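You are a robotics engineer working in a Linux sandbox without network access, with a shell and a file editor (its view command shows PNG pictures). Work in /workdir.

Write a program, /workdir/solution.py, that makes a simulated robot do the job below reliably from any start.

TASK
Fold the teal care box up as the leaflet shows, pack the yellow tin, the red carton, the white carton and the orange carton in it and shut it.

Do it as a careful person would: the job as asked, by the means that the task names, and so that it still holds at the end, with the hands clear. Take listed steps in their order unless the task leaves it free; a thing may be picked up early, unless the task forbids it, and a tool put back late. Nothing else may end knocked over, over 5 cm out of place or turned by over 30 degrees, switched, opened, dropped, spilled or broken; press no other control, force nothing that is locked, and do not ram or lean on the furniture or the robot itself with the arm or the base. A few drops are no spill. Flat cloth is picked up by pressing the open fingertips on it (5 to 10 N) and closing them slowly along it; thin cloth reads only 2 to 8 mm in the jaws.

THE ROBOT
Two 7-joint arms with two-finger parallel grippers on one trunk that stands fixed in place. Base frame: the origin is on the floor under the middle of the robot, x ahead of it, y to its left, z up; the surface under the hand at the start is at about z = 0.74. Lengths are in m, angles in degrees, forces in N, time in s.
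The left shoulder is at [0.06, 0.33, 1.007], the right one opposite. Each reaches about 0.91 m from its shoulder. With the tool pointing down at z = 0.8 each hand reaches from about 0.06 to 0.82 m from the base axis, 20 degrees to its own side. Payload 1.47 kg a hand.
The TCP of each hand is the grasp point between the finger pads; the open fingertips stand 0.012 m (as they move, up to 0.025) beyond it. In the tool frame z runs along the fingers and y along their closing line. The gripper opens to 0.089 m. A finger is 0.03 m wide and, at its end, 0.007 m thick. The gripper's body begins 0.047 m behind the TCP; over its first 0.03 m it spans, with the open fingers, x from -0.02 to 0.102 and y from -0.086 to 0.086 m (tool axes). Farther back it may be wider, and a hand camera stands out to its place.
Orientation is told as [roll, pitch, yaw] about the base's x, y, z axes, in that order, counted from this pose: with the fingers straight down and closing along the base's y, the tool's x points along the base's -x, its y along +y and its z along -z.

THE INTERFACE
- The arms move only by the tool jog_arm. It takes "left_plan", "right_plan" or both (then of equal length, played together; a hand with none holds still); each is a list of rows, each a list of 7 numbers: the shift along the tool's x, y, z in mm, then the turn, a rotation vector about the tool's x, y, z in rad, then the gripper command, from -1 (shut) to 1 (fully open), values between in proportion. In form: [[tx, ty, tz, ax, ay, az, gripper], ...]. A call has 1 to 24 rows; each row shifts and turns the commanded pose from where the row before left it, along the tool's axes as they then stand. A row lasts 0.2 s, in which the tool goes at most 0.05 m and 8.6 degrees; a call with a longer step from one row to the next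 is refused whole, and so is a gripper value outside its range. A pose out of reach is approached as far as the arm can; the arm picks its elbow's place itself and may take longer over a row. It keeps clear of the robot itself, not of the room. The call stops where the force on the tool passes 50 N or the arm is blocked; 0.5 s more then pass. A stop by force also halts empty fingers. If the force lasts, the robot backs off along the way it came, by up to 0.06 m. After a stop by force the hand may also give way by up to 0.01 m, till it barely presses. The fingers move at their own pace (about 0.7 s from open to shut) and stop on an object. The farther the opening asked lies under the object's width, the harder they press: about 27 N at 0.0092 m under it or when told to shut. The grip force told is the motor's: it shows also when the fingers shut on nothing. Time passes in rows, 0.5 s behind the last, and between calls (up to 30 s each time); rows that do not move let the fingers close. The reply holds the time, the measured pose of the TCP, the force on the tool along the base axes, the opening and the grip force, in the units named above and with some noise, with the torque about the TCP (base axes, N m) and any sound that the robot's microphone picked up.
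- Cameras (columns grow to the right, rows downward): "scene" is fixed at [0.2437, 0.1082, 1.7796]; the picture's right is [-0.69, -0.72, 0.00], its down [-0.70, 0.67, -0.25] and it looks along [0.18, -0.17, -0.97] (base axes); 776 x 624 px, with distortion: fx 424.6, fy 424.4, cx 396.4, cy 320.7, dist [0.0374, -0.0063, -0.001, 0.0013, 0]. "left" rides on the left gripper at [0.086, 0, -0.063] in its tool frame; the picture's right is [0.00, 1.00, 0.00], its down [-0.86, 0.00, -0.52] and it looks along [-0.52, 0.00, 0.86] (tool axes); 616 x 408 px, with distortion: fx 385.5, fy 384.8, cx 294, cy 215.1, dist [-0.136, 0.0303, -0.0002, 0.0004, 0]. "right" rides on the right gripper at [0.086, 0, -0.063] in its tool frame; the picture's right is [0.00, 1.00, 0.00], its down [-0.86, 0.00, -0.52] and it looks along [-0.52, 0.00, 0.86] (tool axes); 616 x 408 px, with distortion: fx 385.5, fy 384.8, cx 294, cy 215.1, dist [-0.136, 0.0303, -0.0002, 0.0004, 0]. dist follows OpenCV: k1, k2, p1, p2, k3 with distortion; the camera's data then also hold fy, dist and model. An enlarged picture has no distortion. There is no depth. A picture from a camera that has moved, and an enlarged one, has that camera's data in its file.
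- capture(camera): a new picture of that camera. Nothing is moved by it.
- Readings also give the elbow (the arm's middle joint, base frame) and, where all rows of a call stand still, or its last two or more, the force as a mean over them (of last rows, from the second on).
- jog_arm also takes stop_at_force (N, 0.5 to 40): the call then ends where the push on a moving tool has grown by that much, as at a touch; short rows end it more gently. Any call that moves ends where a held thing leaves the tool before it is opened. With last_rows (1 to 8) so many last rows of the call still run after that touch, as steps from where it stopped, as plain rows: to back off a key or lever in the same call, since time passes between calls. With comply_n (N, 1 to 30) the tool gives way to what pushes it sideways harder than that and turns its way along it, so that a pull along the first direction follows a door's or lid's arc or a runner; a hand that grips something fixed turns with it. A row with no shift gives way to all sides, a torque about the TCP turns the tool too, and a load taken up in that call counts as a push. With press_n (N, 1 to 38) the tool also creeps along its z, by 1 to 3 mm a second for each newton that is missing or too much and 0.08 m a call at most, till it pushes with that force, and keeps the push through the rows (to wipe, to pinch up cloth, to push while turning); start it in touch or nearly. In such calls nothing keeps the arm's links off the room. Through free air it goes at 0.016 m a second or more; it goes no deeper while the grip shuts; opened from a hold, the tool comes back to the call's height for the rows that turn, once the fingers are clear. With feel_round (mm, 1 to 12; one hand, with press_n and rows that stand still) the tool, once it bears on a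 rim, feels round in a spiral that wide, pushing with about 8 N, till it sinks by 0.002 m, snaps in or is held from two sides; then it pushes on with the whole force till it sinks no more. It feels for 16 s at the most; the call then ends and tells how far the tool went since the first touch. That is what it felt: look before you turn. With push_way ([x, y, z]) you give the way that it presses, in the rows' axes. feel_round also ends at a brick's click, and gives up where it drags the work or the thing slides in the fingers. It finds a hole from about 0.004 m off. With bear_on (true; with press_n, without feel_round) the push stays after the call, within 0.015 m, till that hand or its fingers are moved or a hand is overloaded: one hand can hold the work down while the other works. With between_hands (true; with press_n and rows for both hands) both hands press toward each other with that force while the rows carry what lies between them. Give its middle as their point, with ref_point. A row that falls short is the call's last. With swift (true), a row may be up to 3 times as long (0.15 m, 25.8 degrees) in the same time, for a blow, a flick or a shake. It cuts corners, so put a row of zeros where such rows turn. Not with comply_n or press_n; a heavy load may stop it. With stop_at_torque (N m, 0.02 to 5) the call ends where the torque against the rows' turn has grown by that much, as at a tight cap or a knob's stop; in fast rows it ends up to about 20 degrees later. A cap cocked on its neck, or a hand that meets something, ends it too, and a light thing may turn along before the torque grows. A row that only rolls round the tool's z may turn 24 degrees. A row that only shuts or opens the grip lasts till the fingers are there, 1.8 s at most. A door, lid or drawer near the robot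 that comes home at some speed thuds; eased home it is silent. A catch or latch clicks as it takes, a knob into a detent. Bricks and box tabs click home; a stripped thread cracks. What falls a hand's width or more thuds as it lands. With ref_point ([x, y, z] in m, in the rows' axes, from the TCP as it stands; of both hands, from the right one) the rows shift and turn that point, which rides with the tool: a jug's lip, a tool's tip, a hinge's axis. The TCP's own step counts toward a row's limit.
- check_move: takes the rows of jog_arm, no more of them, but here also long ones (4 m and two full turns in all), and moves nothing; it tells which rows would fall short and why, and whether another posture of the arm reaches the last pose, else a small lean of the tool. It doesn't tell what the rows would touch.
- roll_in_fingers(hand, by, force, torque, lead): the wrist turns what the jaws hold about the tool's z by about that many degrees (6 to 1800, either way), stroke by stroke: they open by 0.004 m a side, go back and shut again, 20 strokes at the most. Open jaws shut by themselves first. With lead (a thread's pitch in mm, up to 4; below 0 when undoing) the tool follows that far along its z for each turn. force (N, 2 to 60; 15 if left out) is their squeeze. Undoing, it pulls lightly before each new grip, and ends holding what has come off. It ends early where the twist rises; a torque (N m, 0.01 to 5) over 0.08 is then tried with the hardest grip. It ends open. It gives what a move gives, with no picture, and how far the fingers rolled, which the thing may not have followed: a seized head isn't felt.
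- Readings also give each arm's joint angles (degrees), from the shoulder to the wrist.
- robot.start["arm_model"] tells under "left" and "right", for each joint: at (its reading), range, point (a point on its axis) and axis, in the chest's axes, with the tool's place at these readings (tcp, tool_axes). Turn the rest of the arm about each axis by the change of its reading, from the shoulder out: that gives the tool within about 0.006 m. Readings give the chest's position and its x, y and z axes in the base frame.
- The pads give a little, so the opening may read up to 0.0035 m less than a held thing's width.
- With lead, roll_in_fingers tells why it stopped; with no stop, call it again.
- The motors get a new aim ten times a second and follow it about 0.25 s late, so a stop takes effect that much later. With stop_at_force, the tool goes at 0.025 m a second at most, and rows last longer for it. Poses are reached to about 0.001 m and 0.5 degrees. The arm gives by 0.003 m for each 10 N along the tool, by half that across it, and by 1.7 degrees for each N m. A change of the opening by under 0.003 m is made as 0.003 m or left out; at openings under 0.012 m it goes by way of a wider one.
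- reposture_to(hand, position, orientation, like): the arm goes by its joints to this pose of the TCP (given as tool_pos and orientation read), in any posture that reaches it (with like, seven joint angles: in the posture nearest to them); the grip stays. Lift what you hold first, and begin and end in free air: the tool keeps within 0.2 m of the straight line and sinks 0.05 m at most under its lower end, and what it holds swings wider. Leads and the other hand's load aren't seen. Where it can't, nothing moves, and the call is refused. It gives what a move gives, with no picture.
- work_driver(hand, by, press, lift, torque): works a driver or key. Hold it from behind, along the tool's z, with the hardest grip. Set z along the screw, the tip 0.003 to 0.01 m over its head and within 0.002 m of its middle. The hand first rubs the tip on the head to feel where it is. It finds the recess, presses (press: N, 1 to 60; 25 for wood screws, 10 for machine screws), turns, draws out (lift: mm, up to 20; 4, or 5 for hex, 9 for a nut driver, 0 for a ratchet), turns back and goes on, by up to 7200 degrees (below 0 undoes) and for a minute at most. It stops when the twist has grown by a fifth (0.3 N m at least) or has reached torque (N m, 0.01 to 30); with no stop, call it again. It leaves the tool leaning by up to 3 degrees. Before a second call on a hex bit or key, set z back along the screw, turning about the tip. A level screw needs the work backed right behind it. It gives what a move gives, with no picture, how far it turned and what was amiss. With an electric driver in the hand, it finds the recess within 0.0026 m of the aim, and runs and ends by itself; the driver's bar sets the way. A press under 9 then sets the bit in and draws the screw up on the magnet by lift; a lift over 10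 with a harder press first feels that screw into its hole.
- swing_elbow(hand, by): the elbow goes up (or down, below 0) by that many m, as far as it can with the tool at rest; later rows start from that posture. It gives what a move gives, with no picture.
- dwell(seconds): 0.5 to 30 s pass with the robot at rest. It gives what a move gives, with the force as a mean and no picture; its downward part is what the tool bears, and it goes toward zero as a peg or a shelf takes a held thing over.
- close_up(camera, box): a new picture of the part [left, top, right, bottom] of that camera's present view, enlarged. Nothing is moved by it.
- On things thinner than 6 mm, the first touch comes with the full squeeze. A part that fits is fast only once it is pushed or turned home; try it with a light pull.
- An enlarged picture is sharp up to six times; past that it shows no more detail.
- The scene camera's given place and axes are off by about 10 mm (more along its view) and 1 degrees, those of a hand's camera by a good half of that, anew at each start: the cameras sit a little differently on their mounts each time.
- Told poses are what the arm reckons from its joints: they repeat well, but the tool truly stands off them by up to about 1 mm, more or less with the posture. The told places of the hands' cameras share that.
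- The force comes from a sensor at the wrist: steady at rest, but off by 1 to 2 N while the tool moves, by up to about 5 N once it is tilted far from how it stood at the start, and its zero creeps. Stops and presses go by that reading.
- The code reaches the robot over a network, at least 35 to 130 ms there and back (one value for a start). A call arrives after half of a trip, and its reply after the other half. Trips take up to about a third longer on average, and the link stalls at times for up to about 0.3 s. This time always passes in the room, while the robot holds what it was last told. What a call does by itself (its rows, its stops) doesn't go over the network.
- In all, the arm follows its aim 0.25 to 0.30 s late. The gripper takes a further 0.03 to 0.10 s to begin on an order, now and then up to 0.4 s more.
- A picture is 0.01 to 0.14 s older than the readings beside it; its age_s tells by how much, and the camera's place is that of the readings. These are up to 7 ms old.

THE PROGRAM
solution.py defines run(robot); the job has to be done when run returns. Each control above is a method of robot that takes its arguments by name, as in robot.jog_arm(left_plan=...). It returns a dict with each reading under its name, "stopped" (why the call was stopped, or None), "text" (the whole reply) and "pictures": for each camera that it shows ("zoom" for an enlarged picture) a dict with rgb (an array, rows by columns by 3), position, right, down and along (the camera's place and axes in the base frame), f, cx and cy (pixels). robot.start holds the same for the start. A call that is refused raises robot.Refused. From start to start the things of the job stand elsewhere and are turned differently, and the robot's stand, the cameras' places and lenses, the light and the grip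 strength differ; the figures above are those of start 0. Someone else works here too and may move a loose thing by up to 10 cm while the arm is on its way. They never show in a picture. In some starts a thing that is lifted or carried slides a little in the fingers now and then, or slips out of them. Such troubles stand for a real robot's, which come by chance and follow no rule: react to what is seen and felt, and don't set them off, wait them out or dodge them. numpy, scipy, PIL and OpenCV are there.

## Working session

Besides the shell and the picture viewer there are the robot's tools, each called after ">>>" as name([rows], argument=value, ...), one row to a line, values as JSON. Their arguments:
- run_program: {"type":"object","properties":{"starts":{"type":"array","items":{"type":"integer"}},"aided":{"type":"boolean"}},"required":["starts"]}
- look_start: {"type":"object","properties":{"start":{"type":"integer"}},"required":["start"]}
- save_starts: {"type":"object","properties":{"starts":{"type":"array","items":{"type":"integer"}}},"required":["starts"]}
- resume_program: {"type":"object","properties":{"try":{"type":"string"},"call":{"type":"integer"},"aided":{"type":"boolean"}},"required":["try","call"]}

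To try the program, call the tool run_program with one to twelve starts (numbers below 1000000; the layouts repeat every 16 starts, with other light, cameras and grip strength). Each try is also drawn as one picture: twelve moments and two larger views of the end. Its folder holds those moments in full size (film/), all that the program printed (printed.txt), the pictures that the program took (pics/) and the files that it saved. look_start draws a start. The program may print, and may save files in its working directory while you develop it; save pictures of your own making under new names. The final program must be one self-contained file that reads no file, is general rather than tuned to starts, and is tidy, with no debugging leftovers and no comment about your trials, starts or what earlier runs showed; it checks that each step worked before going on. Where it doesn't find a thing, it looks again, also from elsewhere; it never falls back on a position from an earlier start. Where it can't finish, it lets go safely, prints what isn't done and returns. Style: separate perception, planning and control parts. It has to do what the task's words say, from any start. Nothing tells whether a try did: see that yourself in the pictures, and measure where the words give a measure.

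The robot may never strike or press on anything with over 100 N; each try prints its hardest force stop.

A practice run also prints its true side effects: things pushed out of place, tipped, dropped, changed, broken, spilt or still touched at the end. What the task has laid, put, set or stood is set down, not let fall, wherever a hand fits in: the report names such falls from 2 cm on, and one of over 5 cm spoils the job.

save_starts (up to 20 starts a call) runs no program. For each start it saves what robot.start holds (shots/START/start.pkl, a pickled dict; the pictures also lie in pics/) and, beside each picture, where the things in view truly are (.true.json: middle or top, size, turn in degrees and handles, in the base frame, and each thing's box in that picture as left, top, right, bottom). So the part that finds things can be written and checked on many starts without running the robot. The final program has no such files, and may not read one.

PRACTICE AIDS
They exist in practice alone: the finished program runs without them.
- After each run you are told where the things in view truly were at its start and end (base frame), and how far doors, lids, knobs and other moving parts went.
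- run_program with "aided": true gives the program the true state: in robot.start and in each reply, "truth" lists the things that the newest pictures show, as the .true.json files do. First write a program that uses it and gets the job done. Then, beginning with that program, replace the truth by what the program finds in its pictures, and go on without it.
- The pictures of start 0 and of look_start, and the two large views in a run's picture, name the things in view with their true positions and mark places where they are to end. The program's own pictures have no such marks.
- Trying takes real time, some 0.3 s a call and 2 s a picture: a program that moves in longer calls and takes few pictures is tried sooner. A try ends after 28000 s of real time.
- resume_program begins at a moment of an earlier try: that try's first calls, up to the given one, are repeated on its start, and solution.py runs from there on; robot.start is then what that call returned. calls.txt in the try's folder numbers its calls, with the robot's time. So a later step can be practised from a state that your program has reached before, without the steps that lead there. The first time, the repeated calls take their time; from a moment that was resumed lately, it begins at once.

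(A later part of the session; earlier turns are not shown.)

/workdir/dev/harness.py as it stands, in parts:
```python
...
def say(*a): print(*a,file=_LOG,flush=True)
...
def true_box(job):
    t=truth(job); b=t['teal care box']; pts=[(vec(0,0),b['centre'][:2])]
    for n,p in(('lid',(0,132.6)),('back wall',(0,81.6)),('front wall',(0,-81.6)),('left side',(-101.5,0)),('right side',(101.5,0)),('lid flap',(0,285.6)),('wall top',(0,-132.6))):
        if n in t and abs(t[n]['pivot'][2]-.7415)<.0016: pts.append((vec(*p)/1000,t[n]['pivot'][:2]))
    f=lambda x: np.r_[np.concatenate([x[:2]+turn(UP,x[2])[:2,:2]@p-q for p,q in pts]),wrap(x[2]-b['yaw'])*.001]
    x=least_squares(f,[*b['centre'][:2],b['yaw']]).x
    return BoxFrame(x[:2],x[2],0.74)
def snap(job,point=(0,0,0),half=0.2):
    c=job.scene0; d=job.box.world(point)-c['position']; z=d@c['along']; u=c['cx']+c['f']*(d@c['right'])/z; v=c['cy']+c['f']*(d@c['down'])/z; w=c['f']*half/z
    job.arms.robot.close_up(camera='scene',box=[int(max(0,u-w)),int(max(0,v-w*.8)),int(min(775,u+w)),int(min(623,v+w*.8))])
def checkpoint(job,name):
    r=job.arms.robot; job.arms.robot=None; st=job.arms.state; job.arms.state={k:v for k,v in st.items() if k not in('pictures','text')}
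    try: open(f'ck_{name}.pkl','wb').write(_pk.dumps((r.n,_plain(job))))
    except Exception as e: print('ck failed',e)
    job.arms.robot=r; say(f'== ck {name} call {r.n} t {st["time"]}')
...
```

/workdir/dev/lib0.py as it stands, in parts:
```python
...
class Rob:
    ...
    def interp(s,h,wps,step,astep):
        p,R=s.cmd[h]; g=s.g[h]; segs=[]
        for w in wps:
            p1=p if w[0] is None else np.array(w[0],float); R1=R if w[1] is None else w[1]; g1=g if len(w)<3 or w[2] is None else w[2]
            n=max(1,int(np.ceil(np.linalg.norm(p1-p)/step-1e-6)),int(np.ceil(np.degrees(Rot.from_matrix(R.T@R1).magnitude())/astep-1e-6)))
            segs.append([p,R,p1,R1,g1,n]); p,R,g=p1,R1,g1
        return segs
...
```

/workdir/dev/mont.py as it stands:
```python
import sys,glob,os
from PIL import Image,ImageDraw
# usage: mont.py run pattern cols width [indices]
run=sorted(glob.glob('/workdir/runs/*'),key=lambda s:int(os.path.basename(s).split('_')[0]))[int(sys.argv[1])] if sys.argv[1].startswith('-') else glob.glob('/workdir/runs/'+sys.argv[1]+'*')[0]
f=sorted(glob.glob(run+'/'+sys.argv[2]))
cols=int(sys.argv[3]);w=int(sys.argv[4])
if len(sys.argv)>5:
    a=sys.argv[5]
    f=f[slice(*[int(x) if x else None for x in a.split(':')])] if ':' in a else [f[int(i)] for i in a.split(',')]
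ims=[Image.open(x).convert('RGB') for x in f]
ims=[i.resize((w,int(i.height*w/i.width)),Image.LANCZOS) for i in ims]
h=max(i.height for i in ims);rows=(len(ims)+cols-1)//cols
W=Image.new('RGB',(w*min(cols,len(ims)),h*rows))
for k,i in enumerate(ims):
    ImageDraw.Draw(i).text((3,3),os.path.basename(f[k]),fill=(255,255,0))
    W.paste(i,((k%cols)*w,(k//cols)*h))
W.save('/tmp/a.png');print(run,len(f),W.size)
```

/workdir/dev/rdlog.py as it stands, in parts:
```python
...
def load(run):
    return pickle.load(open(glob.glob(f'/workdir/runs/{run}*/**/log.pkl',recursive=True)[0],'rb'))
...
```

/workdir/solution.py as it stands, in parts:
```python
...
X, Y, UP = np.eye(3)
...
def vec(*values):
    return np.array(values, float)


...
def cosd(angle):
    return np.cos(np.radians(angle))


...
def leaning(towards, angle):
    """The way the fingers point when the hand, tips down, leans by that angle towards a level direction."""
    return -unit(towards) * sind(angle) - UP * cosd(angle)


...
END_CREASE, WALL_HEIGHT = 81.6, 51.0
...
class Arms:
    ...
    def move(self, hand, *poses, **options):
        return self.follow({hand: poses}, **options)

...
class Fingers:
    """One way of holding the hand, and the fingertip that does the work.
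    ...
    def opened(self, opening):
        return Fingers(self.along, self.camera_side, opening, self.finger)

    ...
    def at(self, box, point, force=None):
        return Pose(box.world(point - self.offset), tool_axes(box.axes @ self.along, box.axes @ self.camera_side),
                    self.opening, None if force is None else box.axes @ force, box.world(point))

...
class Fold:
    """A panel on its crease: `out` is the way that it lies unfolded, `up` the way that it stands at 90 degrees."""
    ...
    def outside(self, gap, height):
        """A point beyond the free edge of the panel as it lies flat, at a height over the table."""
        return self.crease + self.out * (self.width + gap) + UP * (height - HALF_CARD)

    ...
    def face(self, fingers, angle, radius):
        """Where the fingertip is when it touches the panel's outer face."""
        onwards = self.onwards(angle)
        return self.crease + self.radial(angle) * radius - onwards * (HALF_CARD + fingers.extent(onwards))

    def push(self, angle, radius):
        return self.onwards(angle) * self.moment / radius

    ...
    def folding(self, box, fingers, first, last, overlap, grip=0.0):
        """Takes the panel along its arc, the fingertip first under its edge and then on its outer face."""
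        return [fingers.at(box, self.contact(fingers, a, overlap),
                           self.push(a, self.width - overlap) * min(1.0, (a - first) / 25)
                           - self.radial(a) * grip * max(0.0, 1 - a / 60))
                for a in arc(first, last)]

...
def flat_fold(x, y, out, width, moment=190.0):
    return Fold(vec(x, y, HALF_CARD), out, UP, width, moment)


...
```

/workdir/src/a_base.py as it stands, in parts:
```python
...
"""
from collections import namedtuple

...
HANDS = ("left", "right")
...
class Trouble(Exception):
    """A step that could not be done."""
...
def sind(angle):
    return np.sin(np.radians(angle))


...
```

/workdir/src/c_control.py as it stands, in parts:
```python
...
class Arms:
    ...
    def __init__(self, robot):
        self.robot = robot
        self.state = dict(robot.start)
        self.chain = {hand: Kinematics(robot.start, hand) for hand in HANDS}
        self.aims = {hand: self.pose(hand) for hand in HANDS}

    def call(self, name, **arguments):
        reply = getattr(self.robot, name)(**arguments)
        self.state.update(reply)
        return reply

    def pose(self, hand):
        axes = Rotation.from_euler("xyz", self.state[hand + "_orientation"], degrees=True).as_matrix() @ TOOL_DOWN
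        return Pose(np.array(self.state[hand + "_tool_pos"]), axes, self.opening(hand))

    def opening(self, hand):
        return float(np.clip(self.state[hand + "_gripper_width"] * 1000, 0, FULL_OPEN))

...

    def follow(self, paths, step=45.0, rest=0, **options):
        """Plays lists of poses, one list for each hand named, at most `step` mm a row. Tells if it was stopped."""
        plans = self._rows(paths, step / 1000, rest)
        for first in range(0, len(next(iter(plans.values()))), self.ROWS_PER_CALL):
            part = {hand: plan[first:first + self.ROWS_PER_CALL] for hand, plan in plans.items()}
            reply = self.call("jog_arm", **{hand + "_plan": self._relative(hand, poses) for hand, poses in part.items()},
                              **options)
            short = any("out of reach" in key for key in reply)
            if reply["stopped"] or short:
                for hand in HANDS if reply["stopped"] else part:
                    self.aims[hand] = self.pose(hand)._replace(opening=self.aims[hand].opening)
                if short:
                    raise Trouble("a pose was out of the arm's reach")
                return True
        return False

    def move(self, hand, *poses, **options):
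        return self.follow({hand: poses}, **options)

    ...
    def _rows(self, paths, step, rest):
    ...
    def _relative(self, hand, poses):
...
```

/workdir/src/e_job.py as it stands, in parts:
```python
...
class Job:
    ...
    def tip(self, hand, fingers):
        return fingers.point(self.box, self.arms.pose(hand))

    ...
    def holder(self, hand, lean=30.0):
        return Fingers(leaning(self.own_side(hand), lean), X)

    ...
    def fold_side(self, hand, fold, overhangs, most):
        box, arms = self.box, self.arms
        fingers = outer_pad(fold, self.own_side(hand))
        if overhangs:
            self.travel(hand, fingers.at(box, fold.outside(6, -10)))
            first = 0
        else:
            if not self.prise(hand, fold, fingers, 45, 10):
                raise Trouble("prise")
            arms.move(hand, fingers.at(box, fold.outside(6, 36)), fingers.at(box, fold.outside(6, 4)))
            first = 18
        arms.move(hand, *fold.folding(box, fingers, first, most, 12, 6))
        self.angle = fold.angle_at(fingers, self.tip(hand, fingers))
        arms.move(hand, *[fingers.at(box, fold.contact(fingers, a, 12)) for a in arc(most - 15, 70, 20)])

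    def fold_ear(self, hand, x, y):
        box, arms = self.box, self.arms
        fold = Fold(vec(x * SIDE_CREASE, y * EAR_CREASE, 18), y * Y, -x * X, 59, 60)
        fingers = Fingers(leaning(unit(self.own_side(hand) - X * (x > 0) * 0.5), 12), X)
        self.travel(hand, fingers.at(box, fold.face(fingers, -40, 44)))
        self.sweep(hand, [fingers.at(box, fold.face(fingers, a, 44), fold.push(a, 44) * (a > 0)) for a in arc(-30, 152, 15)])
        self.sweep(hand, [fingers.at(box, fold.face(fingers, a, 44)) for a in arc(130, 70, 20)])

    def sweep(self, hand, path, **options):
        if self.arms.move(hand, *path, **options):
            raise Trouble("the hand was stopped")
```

```bash
cd /workdir; dev/l
```

```text
/workdir/runs/016_start3
53 113s  |F [0.7 -151.4 6.2] F[0.2 0.1 0.2] w88 | lbe=75 lfe=74 ls=81 rbe=74 rfe=77 rs=77 d[0 0] 0
54 114s  |F [-0.5 -152.2 2.1] F[-1.0 -0.4 4.1] w89 |
55 115s  |F [-0.0 -143.6 2.4] F[-1.1 -7.0 4.2] w89 |
[  -0.  -187.8   -0.3]
56 116s  |F [-0.2 -143.0 4.7] F[-0.6 -7.5 -0.2] w89 |
      4 [0.9 1.2 1.3] edge -188.7 3.6 pad -187.3 2.0
57 117s  |F [-0.1 -142.5 8.2] F[-0.3 -7.6 0.0] w89 | fw=2 wt=1
      8 [1.8 3.1 4.2] edge -188.5 7.1 pad -186.8 5.5
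58 118s  |F [-0.1 -141.7 13.8] F[1.1 -7.7 0.1] w89 | fw=3 iw=2 wt=3
      14 [3.3 6.1 8.6] edge -188.0 12.5 pad -186.0 11.1
59 118s  |F [0.1 -140.9 18.9] F[-0.2 -7.6 0.2] w89 | fw=4 iw=4 wt=4
      20 [ 4.5  9.  13.1] edge -187.2 17.7 pad -185.2 16.2
60 120s  |F [0.3 -164.7 12.0] F[0.1 0.1 0.1] w88 | fw=0 iw=1 wt=1 d[0 1] 0
61 121s  |F [0.9 -151.8 13.0] F[-0.0 -0.2 -0.2] w88 | d[0 0] 0
62 122s  |F [0.1 -152.4 9.2] F[-1.1 -1.4 4.6] w89 |
63 124s  |F [0.2 -143.3 9.9] F[-0.2 -5.5 4.1] w89 | d[0 1] 0
[   0.2 -186.7    0.7]
64 124s  |F [0.2 -143.1 12.3] F[-0.6 -8.1 -0.2] w89 |
      4 [1.4 2.1 2.9] edge -188.6 5.5 pad -186.5 3.0
65 125s  |F [0.0 -142.5 16.3] F[1.0 -7.5 -0.1] w89 | fw=3
      8 [2.8 4.3 5.5] edge -188.4 9.2 pad -186.0 7.0
66 126s  |F [0.2 -142.0 21.0] F[-0.2 -8.7 0.3] w89 | iw=3 wt=3
      14 [3.9 7.  9.7] edge -187.8 14.1 pad -185.4 11.7
67 127s  |F [0.4 -140.8 26.6] F[-0.1 -9.2 0.7] w89 | fw=5 iw=5 wt=5
      20 [ 5.1 10.2 14.8] edge -186.8 19.8 pad -184.2 17.3
68 128s  |F [0.3 -166.0 18.5] F[0.2 0.2 0.1] w88 | fw=0 iw=1 wt=1
69 130s  |F [-0.2 -151.1 5.8] F[0.2 -0.0 -0.2] w88 |
70 131s  |F [0.1 -151.7 2.1] F[-1.2 -0.5 4.0] w89 |
71 132s  |F [0.5 -142.3 2.9] F[-0.9 -6.0 4.3] w89 |
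[   0.5 -186.6    0.2]
72 134s  |F [0.5 -109.0 51.5] F[-0.4 -7.2 8.0] w89 | iw=19 wt=49 d[0 2] 0
      70 [-0.1 49.2 68.4] edge -155.2 52.4 pad -153.2 48.8
73 136s  |F [1.2 -164.3 13.1] F[0.0 0.0 -0.1] w88 | iw=5 wt=21
```

```bash
cd /workdir
cat > dev/build.py <<'E'
#!/usr/bin/env python3
# build.py final | build.py experiment.py [run_prefix checkpoint [run_prefix2 call]]
import sys,glob,base64,pickle
s=''.join(open(f).read() for f in sorted(glob.glob('/workdir/src/*.py')))
def find(run,name): return glob.glob(f'/workdir/runs/{run}*/**/{name}',recursive=True)[0]
if sys.argv[1]!='final':
    ck=None
    if len(sys.argv)>2:
        f=find(sys.argv[2],f'ck_{sys.argv[3]}.pkl'); n,j=pickle.load(open(f,'rb'))
        if len(sys.argv)>4:
            n=int(sys.argv[5]); e=[e for e in pickle.load(open(find(sys.argv[4],'log.pkl'),'rb')) if e[0]<=n][-1]
            arms=j[2]['arms'][2]; arms['aims']=e[2]; arms['state'].update(e[3])
        ck=base64.b64encode(pickle.dumps((n,j))).decode(); print(f,'call',n)
    s+=open('/workdir/dev/harness.py').read()+f'\nCK={ck!r}\n'+open('/workdir/dev/'+sys.argv[1]).read()
compile(s,'solution.py','exec'); open('/workdir/solution.py','w').write(s)
E
cat > dev/x5.py <<'E'
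def experiment(job):
    a=job.arms; job.box=B=true_box(job); F,L=job.front_hand,job.lid_hand
    ch=flat_fold(0,-END_CREASE,-Y,103)
    fg=Fingers(leaning(-Y,20),X,30,Y)
    a.move(F,fg.at(B,ch.outside(30,30)),fg.at(B,ch.outside(25,13)))
    p=ch.folding(B,fg,12,104,15)
    for i in range(0,len(p),2): a.move(F,*p[i:i+2])
    snap(job,(0,-80,30),.15)
    roll=Fold(vec(0,-78.2,54),UP,Y,49,190)
    for ph in(45,60,75,90,105,120,135,150,165):
        lean=np.interp(ph,[85,125],[20,0]); fg=Fingers(leaning(-Y,lean),X,48,Y)
        pt=roll.face(fg,ph,36)
        if ph>=85: fg=fg.opened((pt[1]+83.6)/cosd(lean))
        a.move(F,fg.at(B,pt,roll.push(ph,36)*(ph<100) -UP*3*(ph>=100)))
        if ph in(60,90,120,150): a.robot.capture(camera=F)
    fg=Fingers(-UP,X,0)
    a.move(F,fg.at(B,vec(0,-78.2,18)),rest=3)
    checkpoint(job,'pinched')
    a.move(F,fg.opened(40).at(B,vec(0,-78.2,20)),rest=3); a.robot.capture(camera=F)
E
python3 dev/build.py x5.py 014 ears 016 73
```

```text
/workdir/runs/014_start3/ck_ears.pkl call 73
```

>>> resume_program(try="016_start3", call=73, aided=true)

```text
start 3: the program ran to its end; ended at 159 s after 24 calls; force stops 0; side effects: care box is still touched; care box inner is still touched; picture: runs/017_start3/film.png
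truly, at the start (base frame, m): teal care box middle [0.612, -0.19, 0.741], turned 3.0 degrees; yellow tin middle [0.72, 0.224, 0.75], turned 55.0 degrees; teal care box inside top [0.612, -0.188, 0.743], turned 3.0 degrees; red carton middle [0.524, 0.265, 0.75], turned 102.0 degrees; white carton middle [0.505, -0.397, 0.749], turned 117.0 degrees; orange carton middle [0.712, -0.453, 0.75], turned 111.0 degrees; teal care box left front ear middle [0.49, -0.304, 0.741], turned to -0.0 degrees (shut 90.0, open 0.0); teal care box inner wall middle [0.62, -0.354, 0.741], turned to -0.0 degrees (shut 90.0, open 0.0); teal care box wall top middle [0.619, -0.326, 0.741], turned to -0.0 degrees (shut 90.0, open 0.0); teal care box front wall middle [0.617, -0.297, 0.741], turned to -0.0 degrees (shut 90.0, open 0.0); teal care box left lid wing middle [0.485, 0.017, 0.741], turned to 0.0 degrees (shut 90.0, open 0.0); teal care box lid flap middle [0.597, 0.116, 0.741], turned to 0.0 degrees (shut 90.0, open 0.0); teal care box left side middle [0.485, -0.196, 0.741], turned to 0.0 degrees (shut 90.0, open 0.0); teal care box lid middle [0.602, 0.019, 0.741], turned to 0.0 degrees (shut 90.0, open 0.0); teal care box left back ear middle [0.48, -0.09, 0.741], turned to 0.0 degrees (shut 90.0, open 0.0); teal care box right front ear middle [0.744, -0.291, 0.741], turned to -0.0 degrees (shut 90.0, open 0.0)
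truly, at the end (base frame, m): teal care box middle [0.586, -0.146, 0.741], turned 1.0 degrees; yellow tin middle [0.72, 0.224, 0.75], turned 55.0 degrees; teal care box inside top [0.586, -0.144, 0.743], turned 1.0 degrees; red carton middle [0.524, 0.265, 0.75], turned 102.0 degrees; white carton middle [0.505, -0.397, 0.749], turned 117.0 degrees; orange carton middle [0.712, -0.453, 0.75], turned 111.0 degrees; teal care box wall top middle [0.588, -0.225, 0.792], turned to 93.7 degrees (shut 90.0, open 0.0); teal care box inner wall middle [0.588, -0.207, 0.772], turned to 51.4 degrees (shut 90.0, open 0.0); teal care box front wall middle [0.588, -0.228, 0.767], turned to 88.3 degrees (shut 90.0, open 0.0); teal care box back wall middle [0.583, -0.038, 0.741], turned to 0.0 degrees (shut 90.0, open 0.0); teal care box left back ear middle [0.51, -0.062, 0.767], turned to 74.8 degrees (shut 90.0, open 0.0); teal care box left front ear middle [0.516, -0.226, 0.767], turned to 89.5 degrees (shut 90.0, open 0.0); teal care box right front ear middle [0.66, -0.222, 0.767], turned to 89.5 degrees (shut 90.0, open 0.0); teal care box right back ear middle [0.658, -0.058, 0.767], turned to 73.5 degrees (shut 90.0, open 0.0); teal care box left side middle [0.485, -0.148, 0.767], turned to 89.8 degrees (shut 90.0, open 0.0); teal care box right side middle [0.688, -0.143, 0.767], turned to 89.6 degrees (shut 90.0, open 0.0)
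truly, parts that move: teal care box left front ear turns from 90 (shut) to 0 (open) degrees: -0 at the start, -0 to 102.6 on the way, 89.5 at the end; teal care box inner wall turns from 90 (shut) to 0 (open) degrees: -0 at the start, -0 to 63.8 on the way, 51.4 at the end; teal care box wall top turns from 90 (shut) to 0 (open) degrees: -0 at the start, -0 to 97.2 on the way, 93.7 at the end; teal care box front wall turns from 90 (shut) to 0 (open) degrees: -0 at the start, -0.1 to 91.3 on the way, 88.3 at the end; teal care box left lid wing turns from 90 (shut) to 0 (open) degrees: 0 at the start, 0 to 0 on the way, 0 at the end; teal care box lid flap turns from 90 (shut) to 0 (open) degrees: 0 at the start, 0 to 0 on the way, 0 at the end; teal care box left side turns from 90 (shut) to 0 (open) degrees: 0 at the start, 0 to 90 on the way, 89.8 at the end; teal care box lid turns from 90 (shut) to 0 (open) degrees: 0 at the start, -0.3 to 0 on the way, -0.3 at the end
```

```bash
cd /workdir; dev/l; python3 dev/mont.py -1 'pics/*.png' 3 500
```

```text
/workdir/runs/017_start3
74 138s  |F [0.3 -224.8 7.4] F[-0.0 -0.1 -0.3] w30 | iw=3 lbe=75 lfe=74 ls=81 rbe=74 rs=77 wt=16 d[0 0] 0
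75 140s  |F [0.0 -201.7 12.4] F[0.7 -1.3 -0.1] w30 | iw=5 wt=21
76 141s  |F [0.4 -186.5 39.1] F[-0.6 -2.1 0.0] w30 | fw=10 iw=10 wt=33 d[0 -1] 0
77 142s  |F [0.4 -164.7 60.3] F[-0.1 -2.2 -1.1] w30 | fw=19 iw=13 rfe=76 wt=41 d[0 -1] 0 tilt1
78 143s  |F [0.3 -138.5 74.8] F[1.3 -2.3 -0.2] w30 | fw=36 d[0 -1] 0
79 144s  |F [-0.2 -110.4 83.9] F[0.1 -2.4 0.2] w31 | fw=54 lfe=78 ls=78 wt=42
80 145s  |F [-0.5 -80.2 83.4] F[0.5 -1.7 2.5] w31 | fw=72 lfe=84 rfe=84 rs=74 wt=44
82 146s  |F [-1.2 -76.1 71.9] F[1.3 -1.1 2.9] w48 | fw=85 iw=15 lfe=92 rfe=94 wt=45
83 146s  |F [-1.2 -68.5 64.7] F[1.0 -0.0 5.1] w48 | fw=89 iw=18 lfe=98 ls=79 rfe=101 rs=77 wt=49
85 148s  |F [-1.3 -63.7 56.4] F[-0.5 1.0 6.5] w49 | fw=91 iw=20 lfe=103 ls=82 rfe=107 rs=80 wt=56
86 149s  |F [-1.1 -61.7 48.7] F[-0.1 0.3 6.4] w45 | iw=28 ls=84 rs=84 wt=61
88 150s  |F [-0.9 -62.1 45.2] F[-2.6 0.1 10.0] w42 | iw=40 lfe=100 ls=86 rfe=106 rs=87
89 151s  |F [-1.2 -65.8 35.5] F[-0.6 -0.3 3.9] w38 | fw=88 iw=42 lfe=91 ls=88 rfe=91 rs=88 wt=80
91 153s ! |F [-1.5 -67.4 29.1] F[0.5 -0.7 2.0] w34 | iw=38 lfe=90 ls=90 rfe=90 rs=90 wt=95
   ! ['stopped in row 1 (right hand): the held thing left the tool; the commanded pose is now the measured one']
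92 154s ! |F [-0.2 -71.1 25.4] F[0.7 -0.7 1.2] w25 | iw=52 wt=97 d[0 0] 0
   ! ['stopped in row 1 (right hand): the held thing left the tool; the commanded pose is now the measured one']
94 156s  |F [0.9 -72.9 24.2] F[-2.9 2.0 11.3] w20 | iw=62 d[1 1] 0
95 157s  |F [1.9 -73.8 24.1] F[-2.2 3.4 11.1] w19 | iw=64 wt=96 d[1 0] 1
== ck pinched call 95 t 157.3
96 159s  |F [0.5 -77.9 20.1] F[0.3 1.3 2.4] w41 | iw=51 wt=94 d[1 -6] 0
/workdir/runs/017_start3 6 (1500, 808)
```

View /tmp/a.png

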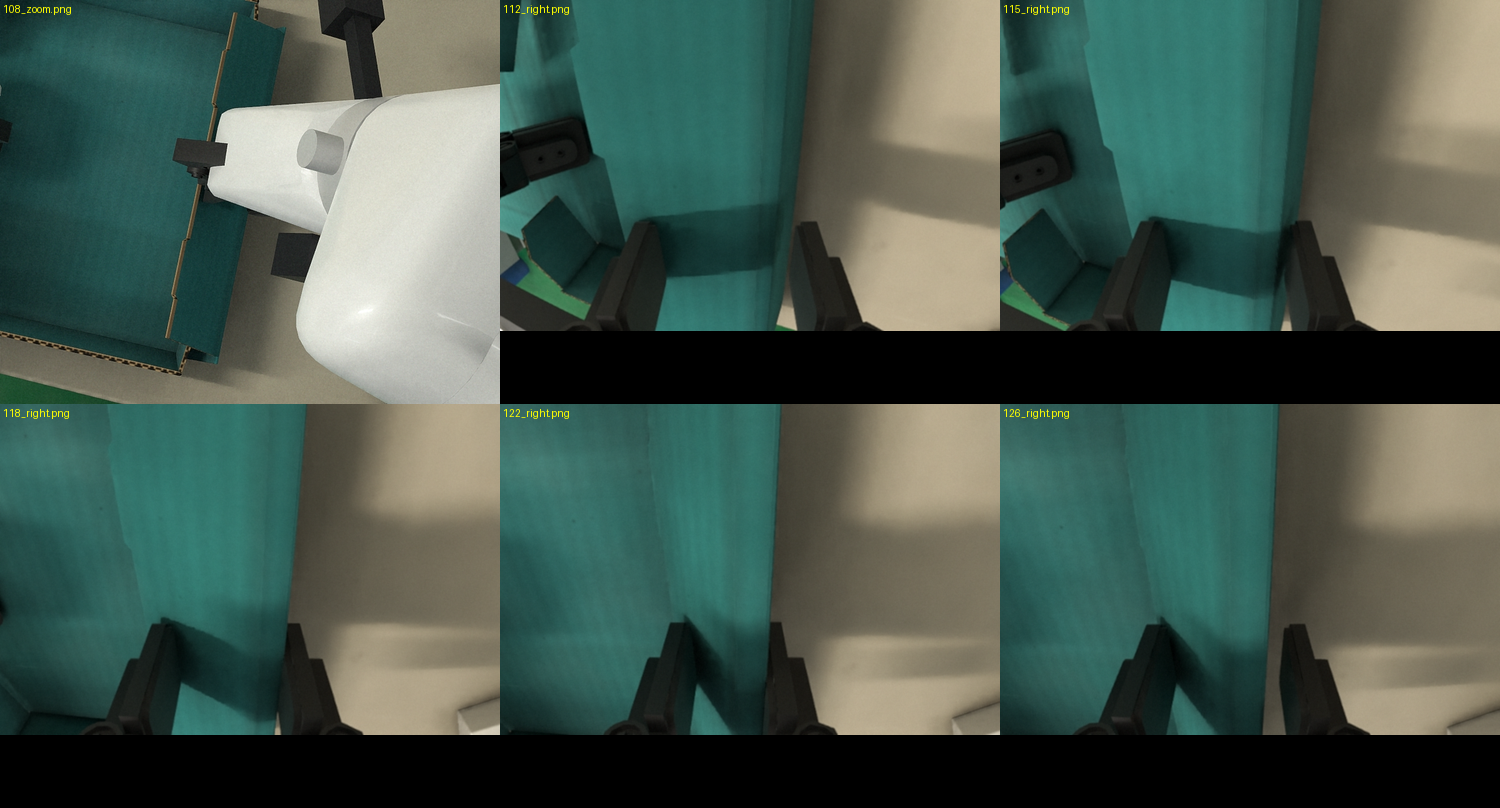

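```bash
cd /workdir
python3 - <<'E'
s=open('src/c_control.py').read()
i=s.index("    def follow("); j=s.index("    def move(")
s=s[:i]+'''    def follow(self, paths, step=45.0, rest=0, carrying=False, **options):
        """Plays lists of poses, one list for each hand named, at most `step` mm a row.

        Tells if it ended early, by a touch that was asked for or because the thing carried left the fingers.
        """
        plans = self._rows(paths, step / 1000, rest)
        self.loads.update({hand: path[-1] for hand, path in paths.items()})
        done, count = 0, len(next(iter(plans.values())))
        while done < count:
            part = {hand: plan[done:done + self.ROWS_PER_CALL] for hand, plan in plans.items()}
            reply = self.call("jog_arm", **{hand + "_plan": self._relative(hand, poses) for hand, poses in part.items()},
                              **options)
            why = reply["stopped"] or ""
            if any("out of reach" in key for key in reply):
                self._settle(part)
                raise Trouble("a pose was out of the arm's reach")
            if not why:
                done += self.ROWS_PER_CALL
                continue
            self._settle(HANDS)
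            lost = "left the tool" in why
            if not lost and "stop_at_force" not in options:
                raise Trouble("the arm met something: " + why)
            for hand in HANDS:
                if hand not in paths and self.loads[hand].force is not None:
                    self.move(hand, self.loads[hand], step=8)
            if carrying or not lost:
                return True
            done += int(re.search(r"row (\\d+)", why).group(1))
            if done < count:
                lead = self._rows({hand: [plan[done]] for hand, plan in plans.items()}, step / 1000, 0)
                plans = {hand: lead[hand] + plan[done + 1:] for hand, plan in plans.items()}
                done, count = 0, len(next(iter(plans.values())))
        return False

    def _settle(self, hands):
        """After a stop the robot takes the measured pose for the commanded one."""
        for hand in hands:
            self.aims[hand] = self.pose(hand)._replace(opening=self.aims[hand].opening)

'''+s[j:]
s=s.replace("        self.aims = {hand: self.pose(hand) for hand in HANDS}\n","        self.aims = {hand: self.pose(hand) for hand in HANDS}\n        self.loads = dict(self.aims)\n")
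open('src/c_control.py','w').write(s)
s=open('src/a_base.py').read()
s=s.replace("from collections import","import re\nfrom collections import")
open('src/a_base.py','w').write(s)
s=open('src/e_job.py').read()
i=s.index("    def sweep"); s=s[:i].rstrip()+"\n"
s=s.replace("self.sweep(hand, [","arms.move(hand, *[")
open('src/e_job.py','w').write(s)
E
cat > dev/x5.py <<'E'
def experiment(job):
    a=job.arms; job.box=B=true_box(job); F,L=job.front_hand,job.lid_hand
    a.loads=dict(a.aims); a.loads[L]=job.holder(L).at(B,job.tip(L,job.holder(L)),-UP*18)
    roll=Fold(vec(0,-78.2,54),UP,Y,49,190)
    path=[]
    for ph in(105,115,125,135,145,155):
        lean=np.interp(ph,[85,125],[20,0]); fg=Fingers(leaning(-Y,lean),X,48,Y); r=np.interp(ph,[100,145],[36,45])
        pt=roll.face(fg,ph,r); fg=fg.opened((pt[1]+83.6)/cosd(lean)); say(ph,pt,fg.opening)
        path.append(fg.at(B,pt,-UP*np.interp(ph,[105,125,155],[7,6,0])))
    a.move(F,*path)
    fg=Fingers(-UP,X,0)
    a.move(F,fg.at(B,vec(0,-78.2,12)),rest=3)
    a.move(F,fg.at(B,vec(0,-78.2,15)),rest=1)
    checkpoint(job,'pinched')
    a.move(F,fg.opened(30).at(B,vec(0,-78.2,15)),rest=3); a.robot.capture(camera=F)
E
python3 dev/build.py x5.py 014 ears 017 86
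```

```text
/workdir/runs/014_start3/ck_ears.pkl call 86
```

>>> resume_program(try="017_start3", call=86, aided=true)

```text
start 3: the program ran to its end; ended at 156 s after 5 calls; force stops 0; side effects: care box is still touched; care box inner is still touched; picture: runs/018_start3/film.png
truly, at the start (base frame, m): teal care box middle [0.612, -0.19, 0.741], turned 3.0 degrees; yellow tin middle [0.72, 0.224, 0.75], turned 55.0 degrees; teal care box inside top [0.612, -0.188, 0.743], turned 3.0 degrees; red carton middle [0.524, 0.265, 0.75], turned 102.0 degrees; white carton middle [0.505, -0.397, 0.749], turned 117.0 degrees; orange carton middle [0.712, -0.453, 0.75], turned 111.0 degrees; teal care box left front ear middle [0.49, -0.304, 0.741], turned to -0.0 degrees (shut 90.0, open 0.0); teal care box inner wall middle [0.62, -0.354, 0.741], turned to -0.0 degrees (shut 90.0, open 0.0); teal care box wall top middle [0.619, -0.326, 0.741], turned to -0.0 degrees (shut 90.0, open 0.0); teal care box front wall middle [0.617, -0.297, 0.741], turned to -0.0 degrees (shut 90.0, open 0.0); teal care box left lid wing middle [0.485, 0.017, 0.741], turned to 0.0 degrees (shut 90.0, open 0.0); teal care box lid flap middle [0.597, 0.116, 0.741], turned to 0.0 degrees (shut 90.0, open 0.0); teal care box left side middle [0.485, -0.196, 0.741], turned to 0.0 degrees (shut 90.0, open 0.0); teal care box lid middle [0.602, 0.019, 0.741], turned to 0.0 degrees (shut 90.0, open 0.0); teal care box left back ear middle [0.48, -0.09, 0.741], turned to 0.0 degrees (shut 90.0, open 0.0); teal care box right front ear middle [0.744, -0.291, 0.741], turned to -0.0 degrees (shut 90.0, open 0.0)
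truly, at the end (base frame, m): teal care box middle [0.585, -0.141, 0.741], turned 1.0 degrees; yellow tin middle [0.72, 0.224, 0.75], turned 55.0 degrees; teal care box inside top [0.585, -0.14, 0.743], turned 1.0 degrees; red carton middle [0.524, 0.265, 0.75], turned 102.0 degrees; white carton middle [0.505, -0.397, 0.749], turned 117.0 degrees; orange carton middle [0.712, -0.453, 0.75], turned 111.0 degrees; teal care box wall top middle [0.587, -0.221, 0.793], turned to 90.3 degrees (shut 90.0, open 0.0); teal care box inner wall middle [0.587, -0.208, 0.769], turned to 68.1 degrees (shut 90.0, open 0.0); teal care box front wall middle [0.587, -0.224, 0.767], turned to 88.6 degrees (shut 90.0, open 0.0); teal care box back wall middle [0.583, -0.034, 0.741], turned to 0.2 degrees (shut 90.0, open 0.0); teal care box left front ear middle [0.515, -0.221, 0.767], turned to 89.5 degrees (shut 90.0, open 0.0); teal care box left back ear middle [0.509, -0.057, 0.767], turned to 74.9 degrees (shut 90.0, open 0.0); teal care box right back ear middle [0.657, -0.054, 0.767], turned to 73.7 degrees (shut 90.0, open 0.0); teal care box left side middle [0.484, -0.144, 0.767], turned to 89.9 degrees (shut 90.0, open 0.0); teal care box right side middle [0.687, -0.139, 0.767], turned to 89.7 degrees (shut 90.0, open 0.0); teal care box lid middle [0.58, 0.068, 0.742], turned to -0.2 degrees (shut 90.0, open 0.0)
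truly, parts that move: teal care box left front ear turns from 90 (shut) to 0 (open) degrees: -0 at the start, -0 to 102.6 on the way, 89.5 at the end; teal care box inner wall turns from 90 (shut) to 0 (open) degrees: -0 at the start, -0 to 68.7 on the way, 68.1 at the end; teal care box wall top turns from 90 (shut) to 0 (open) degrees: -0 at the start, -0 to 97.4 on the way, 90.3 at the end; teal care box front wall turns from 90 (shut) to 0 (open) degrees: -0 at the start, -0 to 91.3 on the way, 88.6 at the end; teal care box left lid wing turns from 90 (shut) to 0 (open) degrees: 0 at the start, 0 to 0 on the way, 0 at the end; teal care box lid flap turns from 90 (shut) to 0 (open) degrees: 0 at the start, 0 to 0 on the way, 0 at the end; teal care box left side turns from 90 (shut) to 0 (open) degrees: 0 at the start, 0 to 90 on the way, 89.9 at the end; teal care box lid turns from 90 (shut) to 0 (open) degrees: 0 at the start, -0.3 to 0 on the way, -0.2 at the end
```

```bash
cd /workdir; dev/l
```

```text
/workdir/runs/018_start3
105 [  0.  -42.1  45.9] 42.1681125207739
115 [  0.  -42.2  38.9] 41.537995701347796
125 [  0.  -43.8  31.7] 39.84559847037522
135 [  0.  -46.7  24.7] 36.86625176280136
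145 [  0.  -51.2  18. ] 32.43966770223055
155 [  0.  -57.8  13.9] 25.777283458886444
87 151s  |F [0.0 -70.0 16.1] F[0.2 0.2 4.8] w27 | fw=90 iw=56 lbe=75 lfe=90 ls=90 rbe=74 rfe=90 rs=90 wt=97 d[0 0] 0
88 153s  |F [0.2 -72.7 15.0] F[-0.5 5.8 7.3] w22 | iw=68 wt=93
89 154s  |F [0.2 -73.0 15.1] F[-0.2 4.8 3.1] w22 |
== ck pinched call 89 t 153.7
90 156s  |F [-0.5 -75.8 14.8] F[1.0 3.2 0.5] w31 | wt=90
```

```bash
cd /workdir; cat > dev/x5.py <<'E'
def experiment(job):
    a=job.arms; job.box=B=true_box(job); F,L=job.front_hand,job.lid_hand
    a.loads=dict(a.aims); a.loads[L]=job.holder(L).at(B,job.tip(L,job.holder(L)),-UP*18)
    for lean in(0,6,12,18,24,12,0):
        w=a.opening(F); fg=Fingers(leaning(-Y,lean),X,w,-Y)
        a.move(F,fg.at(B,vec(0,-83.6,15),-UP*1-Y*2)._replace(opening=0.),rest=1); say(lean,a.state[F+'_grip_force'],a.state[F+'_ft_torque'])
    fg=Fingers(-UP,X,0)
    a.move(F,fg.opened(40).at(B,vec(0,-78.2,15)),rest=3); a.robot.capture(camera=F)
E
python3 dev/build.py x5.py 014 ears 018 89
```

```text
/workdir/runs/014_start3/ck_ears.pkl call 89
```

>>> resume_program(try="018_start3", call=89, aided=true)

```text
start 3: the program ran to its end; ended at 165 s after 9 calls; force stops 0; side effects: care box is still touched; care box inner is still touched; picture: runs/019_start3/film.png
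truly, at the start (base frame, m): teal care box middle [0.612, -0.19, 0.741], turned 3.0 degrees; yellow tin middle [0.72, 0.224, 0.75], turned 55.0 degrees; teal care box inside top [0.612, -0.188, 0.743], turned 3.0 degrees; red carton middle [0.524, 0.265, 0.75], turned 102.0 degrees; white carton middle [0.505, -0.397, 0.749], turned 117.0 degrees; orange carton middle [0.712, -0.453, 0.75], turned 111.0 degrees; teal care box left front ear middle [0.49, -0.304, 0.741], turned to -0.0 degrees (shut 90.0, open 0.0); teal care box inner wall middle [0.62, -0.354, 0.741], turned to -0.0 degrees (shut 90.0, open 0.0); teal care box wall top middle [0.619, -0.326, 0.741], turned to -0.0 degrees (shut 90.0, open 0.0); teal care box front wall middle [0.617, -0.297, 0.741], turned to -0.0 degrees (shut 90.0, open 0.0); teal care box left lid wing middle [0.485, 0.017, 0.741], turned to 0.0 degrees (shut 90.0, open 0.0); teal care box lid flap middle [0.597, 0.116, 0.741], turned to 0.0 degrees (shut 90.0, open 0.0); teal care box left side middle [0.485, -0.196, 0.741], turned to 0.0 degrees (shut 90.0, open 0.0); teal care box lid middle [0.602, 0.019, 0.741], turned to 0.0 degrees (shut 90.0, open 0.0); teal care box left back ear middle [0.48, -0.09, 0.741], turned to 0.0 degrees (shut 90.0, open 0.0); teal care box right front ear middle [0.744, -0.291, 0.741], turned to -0.0 degrees (shut 90.0, open 0.0)
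truly, at the end (base frame, m): teal care box middle [0.585, -0.143, 0.741], turned 1.0 degrees; yellow tin middle [0.72, 0.224, 0.75], turned 55.0 degrees; teal care box inside top [0.585, -0.141, 0.743], turned 1.0 degrees; red carton middle [0.524, 0.265, 0.75], turned 102.0 degrees; white carton middle [0.505, -0.397, 0.749], turned 117.0 degrees; orange carton middle [0.712, -0.453, 0.75], turned 111.0 degrees; teal care box front wall middle [0.587, -0.226, 0.767], turned to 88.0 degrees (shut 90.0, open 0.0); teal care box inner wall middle [0.586, -0.209, 0.772], turned to 78.1 degrees (shut 90.0, open 0.0); teal care box wall top middle [0.587, -0.223, 0.793], turned to 77.4 degrees (shut 90.0, open 0.0); teal care box back wall middle [0.582, -0.036, 0.741], turned to 0.2 degrees (shut 90.0, open 0.0); teal care box right front ear middle [0.66, -0.22, 0.768], turned to 89.4 degrees (shut 90.0, open 0.0); teal care box left front ear middle [0.514, -0.223, 0.768], turned to 89.5 degrees (shut 90.0, open 0.0); teal care box left back ear middle [0.508, -0.059, 0.767], turned to 74.9 degrees (shut 90.0, open 0.0); teal care box right back ear middle [0.658, -0.055, 0.768], turned to 73.7 degrees (shut 90.0, open 0.0); teal care box left side middle [0.483, -0.146, 0.767], turned to 88.8 degrees (shut 90.0, open 0.0); teal care box right side middle [0.687, -0.141, 0.767], turned to 88.4 degrees (shut 90.0, open 0.0)
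truly, parts that move: teal care box left front ear turns from 90 (shut) to 0 (open) degrees: -0 at the start, -0 to 101.8 on the way, 89.5 at the end; teal care box inner wall turns from 90 (shut) to 0 (open) degrees: -0 at the start, -0 to 93.6 on the way, 78.1 at the end; teal care box wall top turns from 90 (shut) to 0 (open) degrees: -0 at the start, -0 to 97.4 on the way, 77.4 at the end; teal care box front wall turns from 90 (shut) to 0 (open) degrees: -0 at the start, -0 to 91.3 on the way, 88 at the end; teal care box left lid wing turns from 90 (shut) to 0 (open) degrees: 0 at the start, 0 to 0 on the way, 0 at the end; teal care box lid flap turns from 90 (shut) to 0 (open) degrees: 0 at the start, 0 to 0 on the way, 0 at the end; teal care box left side turns from 90 (shut) to 0 (open) degrees: 0 at the start, 0 to 90 on the way, 88.8 at the end; teal care box lid turns from 90 (shut) to 0 (open) degrees: 0 at the start, 0 to 0 on the way, 0 at the end
```

```bash
cd /workdir; dev/l
```

```text
/workdir/runs/019_start3
90 155s  |F [-0.1 -72.7 15.1] F[1.6 1.8 2.2] w22 | fw=89 iw=70 lbe=75 lfe=90 ls=90 rbe=74 rfe=90 rs=90 wt=92 d[0 0] 0
0 20.1 [0.33, -0.26, -0.2]
91 156s  |F [-0.0 -74.0 15.5] F[1.0 2.1 2.8] w18 | iw=83 wt=83
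6 19.0 [0.06, 0.12, -0.02]
92 157s  |F [-0.1 -75.5 16.1] F[0.1 2.4 2.4] w16 | iw=94 wt=76 d[0 -1] 0
12 14.1 [-0.07, -0.06, 0.07]
93 159s  |F [-0.4 -75.3 16.4] F[2.4 6.2 0.7] w19 | iw=90 d[0 -2] 0
18 22.9 [-0.59, -0.28, -0.14]
94 160s  |F [-0.6 -74.2 17.9] F[-0.6 5.5 4.0] w22 | iw=86
24 22.8 [-0.67, 0.11, -0.16]
95 162s  |F [-0.3 -76.6 17.4] F[-3.2 -0.0 4.0] w17 | iw=89 wt=79
12 22.8 [0.1, -0.2, 0.0]
96 163s  |F [-0.3 -77.0 17.2] F[-2.9 1.7 7.2] w16 | iw=91 rs=88 wt=78
0 22.6 [0.47, -0.2, -0.02]
97 164s  |F [-0.2 -78.7 14.2] F[-1.2 1.9 0.6] w41 | iw=78 ls=89
```

```bash
cd /workdir; cat > dev/x5.py <<'E'
def experiment(job):
    a=job.arms; job.box=B=true_box(job); F,L=job.front_hand,job.lid_hand
    a.loads=dict(a.aims); a.loads[L]=job.holder(L).at(B,job.tip(L,job.holder(L)),-UP*18)
    roll=Fold(vec(0,-78.2,54),UP,Y,49,190); top=vec(0,-83.6,52)
    path=[]
    for ph in(105,115,125,135,145,155):
        lean=np.interp(ph,[85,155],[20,-16]); fg=Fingers(leaning(-Y,lean),X,48,Y); r=np.interp(ph,[100,145],[36,44])
        pt=roll.face(fg,ph,r); n=Y*cosd(lean)+UP*sind(lean)
        fg=fg.opened((pt[1]+83.6)/cosd(lean) if lean>0 else (pt-top)@n); say(ph,pt,fg.opening)
        path.append(fg.at(B,pt,-UP*np.interp(ph,[105,125,155],[7,6,0])))
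    a.move(F,*path)
    for lean,w in((-16,32),(-12,27),(-8,22),(-4,16),(0,11),(3,11)):
        fg=Fingers(leaning(-Y,lean),X,w,-Y)
        a.move(F,fg.at(B,top+fg.along*39,-UP*1-Y*2)._replace(opening=0.),rest=1); say(lean,a.state[F+'_grip_force'],a.state[F+'_ft_torque'])
    fg=Fingers(-UP,X,0)
    a.move(F,fg.at(B,vec(0,-78.2,13),-UP*5),rest=1)
    checkpoint(job,'pinched')
    a.move(F,fg.opened(40).at(B,vec(0,-78.2,15)),rest=3); a.robot.capture(camera=F)
E
python3 dev/build.py x5.py 014 ears 017 86
```

```text
/workdir/runs/014_start3/ck_ears.pkl call 86
```

>>> resume_program(try="017_start3", call=86, aided=true)

```text
start 3: the program ran to its end; ended at 167 s after 13 calls; force stops 0; side effects: care box is still touched; picture: runs/020_start3/film.png
truly, at the start (base frame, m): teal care box middle [0.612, -0.19, 0.741], turned 3.0 degrees; yellow tin middle [0.72, 0.224, 0.75], turned 55.0 degrees; teal care box inside top [0.612, -0.188, 0.743], turned 3.0 degrees; red carton middle [0.524, 0.265, 0.75], turned 102.0 degrees; white carton middle [0.505, -0.397, 0.749], turned 117.0 degrees; orange carton middle [0.712, -0.453, 0.75], turned 111.0 degrees; teal care box left front ear middle [0.49, -0.304, 0.741], turned to -0.0 degrees (shut 90.0, open 0.0); teal care box inner wall middle [0.62, -0.354, 0.741], turned to -0.0 degrees (shut 90.0, open 0.0); teal care box wall top middle [0.619, -0.326, 0.741], turned to -0.0 degrees (shut 90.0, open 0.0); teal care box front wall middle [0.617, -0.297, 0.741], turned to -0.0 degrees (shut 90.0, open 0.0); teal care box left lid wing middle [0.485, 0.017, 0.741], turned to 0.0 degrees (shut 90.0, open 0.0); teal care box lid flap middle [0.597, 0.116, 0.741], turned to 0.0 degrees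 (shut 90.0, open 0.0); teal care box left side middle [0.485, -0.196, 0.741], turned to 0.0 degrees (shut 90.0, open 0.0); teal care box lid middle [0.602, 0.019, 0.741], turned to 0.0 degrees (shut 90.0, open 0.0); teal care box left back ear middle [0.48, -0.09, 0.741], turned to 0.0 degrees (shut 90.0, open 0.0); teal care box right front ear middle [0.744, -0.291, 0.741], turned to -0.0 degrees (shut 90.0, open 0.0)
truly, at the end (base frame, m): teal care box middle [0.586, -0.142, 0.741], turned 2.0 degrees; yellow tin middle [0.72, 0.224, 0.75], turned 55.0 degrees; teal care box inside top [0.586, -0.14, 0.743], turned 2.0 degrees; red carton middle [0.524, 0.265, 0.75], turned 102.0 degrees; white carton middle [0.505, -0.397, 0.749], turned 117.0 degrees; orange carton middle [0.712, -0.453, 0.75], turned 111.0 degrees; teal care box inner wall middle [0.588, -0.216, 0.769], turned to 101.7 degrees (shut 90.0, open 0.0); teal care box wall top middle [0.588, -0.22, 0.793], turned to 77.3 degrees (shut 90.0, open 0.0); teal care box front wall middle [0.588, -0.223, 0.767], turned to 89.6 degrees (shut 90.0, open 0.0); teal care box back wall middle [0.583, -0.035, 0.741], turned to 0.1 degrees (shut 90.0, open 0.0); teal care box left front ear middle [0.515, -0.222, 0.768], turned to 89.6 degrees (shut 90.0, open 0.0); teal care box left back ear middle [0.509, -0.058, 0.768], turned to 74.9 degrees (shut 90.0, open 0.0); teal care box right front ear middle [0.661, -0.218, 0.768], turned to 89.6 degrees (shut 90.0, open 0.0); teal care box right back ear middle [0.658, -0.053, 0.768], turned to 73.7 degrees (shut 90.0, open 0.0); teal care box left side middle [0.484, -0.145, 0.767], turned to 88.6 degrees (shut 90.0, open 0.0); teal care box right side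 middle [0.688, -0.139, 0.767], turned to 88.6 degrees (shut 90.0, open 0.0)
truly, parts that move: teal care box left front ear turns from 90 (shut) to 0 (open) degrees: -0 at the start, -0 to 101.8 on the way, 89.6 at the end; teal care box inner wall turns from 90 (shut) to 0 (open) degrees: -0 at the start, -0 to 108.2 on the way, 101.7 at the end; teal care box wall top turns from 90 (shut) to 0 (open) degrees: -0 at the start, -0 to 97.3 on the way, 77.3 at the end; teal care box front wall turns from 90 (shut) to 0 (open) degrees: -0 at the start, -0 to 91.3 on the way, 89.6 at the end; teal care box left lid wing turns from 90 (shut) to 0 (open) degrees: 0 at the start, 0 to 0 on the way, 0 at the end; teal care box lid flap turns from 90 (shut) to 0 (open) degrees: 0 at the start, 0 to 0 on the way, 0 at the end; teal care box left side turns from 90 (shut) to 0 (open) degrees: 0 at the start, 0 to 90.2 on the way, 88.6 at the end; teal care box lid turns from 90 (shut) to 0 (open) degrees: 0 at the start, 0 to 0 on the way, 0 at the end
```

```bash
cd /workdir; dev/l
```

```text
/workdir/runs/020_start3
105 [  0.  -42.2  45.9] 42.02270460184136
115 [  0.  -42.5  39. ] 41.20892450780163
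125 [  0.  -44.2  32. ] 39.58771123291028
135 [  0.  -47.3  25.2] 38.80373248442901
145 [  0.  -51.7  18.8] 37.545936658586555
155 [  0.  -58.2  14.8] 34.63820009234939
87 152s ! |F [-1.2 -73.3 20.6] F[1.0 -0.1 2.1] w36 | fw=90 iw=56 lbe=75 lfe=90 ls=90 rbe=74 rfe=90 rs=90 wt=97 d[0 0] 0
   ! ['stopped in row 6 (right hand): the held thing left the tool; the commanded pose is now the measured one']
88 153s ! |L [0.0 61.1 5.0] F[-0.6 1.1 2.3] w0 |
   ! ['stopped in row 1 (right hand): the held thing left the tool; the commanded pose is now the measured one']
89 154s  |F [0.1 -74.0 20.4] F[-0.9 1.7 2.4] w36 | d[1 -1] 1
90 155s  |L [0.2 60.8 3.4] F[2.2 -1.3 19.0] w0 |
91 156s  |F [0.7 -76.2 19.4] F[-6.3 4.1 17.9] w31 | iw=67 wt=92
-16 20.3 [0.56, 0.2, 0.02]
92 157s  |F [0.7 -76.1 18.4] F[-4.3 3.3 14.3] w28 | iw=74 wt=88
-12 18.7 [0.55, 0.1, 0.08]
93 159s  |F [1.1 -76.3 17.4] F[-2.8 3.0 12.3] w23 | iw=84 rs=89 wt=80
-8 18.7 [0.61, 0.23, 0.11]
94 160s  |F [0.8 -77.6 17.0] F[-3.7 1.0 11.3] w15 | iw=103 wt=70
-4 21.1 [0.79, 0.12, 0.02]
95 162s  |F [1.0 -79.8 16.9] F[-0.9 0.9 8.4] w9 | iw=108 ls=89 wt=72
0 19.5 [0.08, 0.19, 0.02]
96 163s  |F [1.0 -79.4 16.7] F[0.3 0.8 5.8] w10 |
3 20.0 [-0.58, -0.11, 0.07]
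97 164s  |F [0.9 -79.7 16.5] F[-3.0 -0.8 14.2] w10 | iw=106 wt=75
== ck pinched call 97 t 164.2
98 166s  |F [0.6 -77.2 15.6] F[-0.0 -0.1 0.1] w40 | iw=102 wt=77
```

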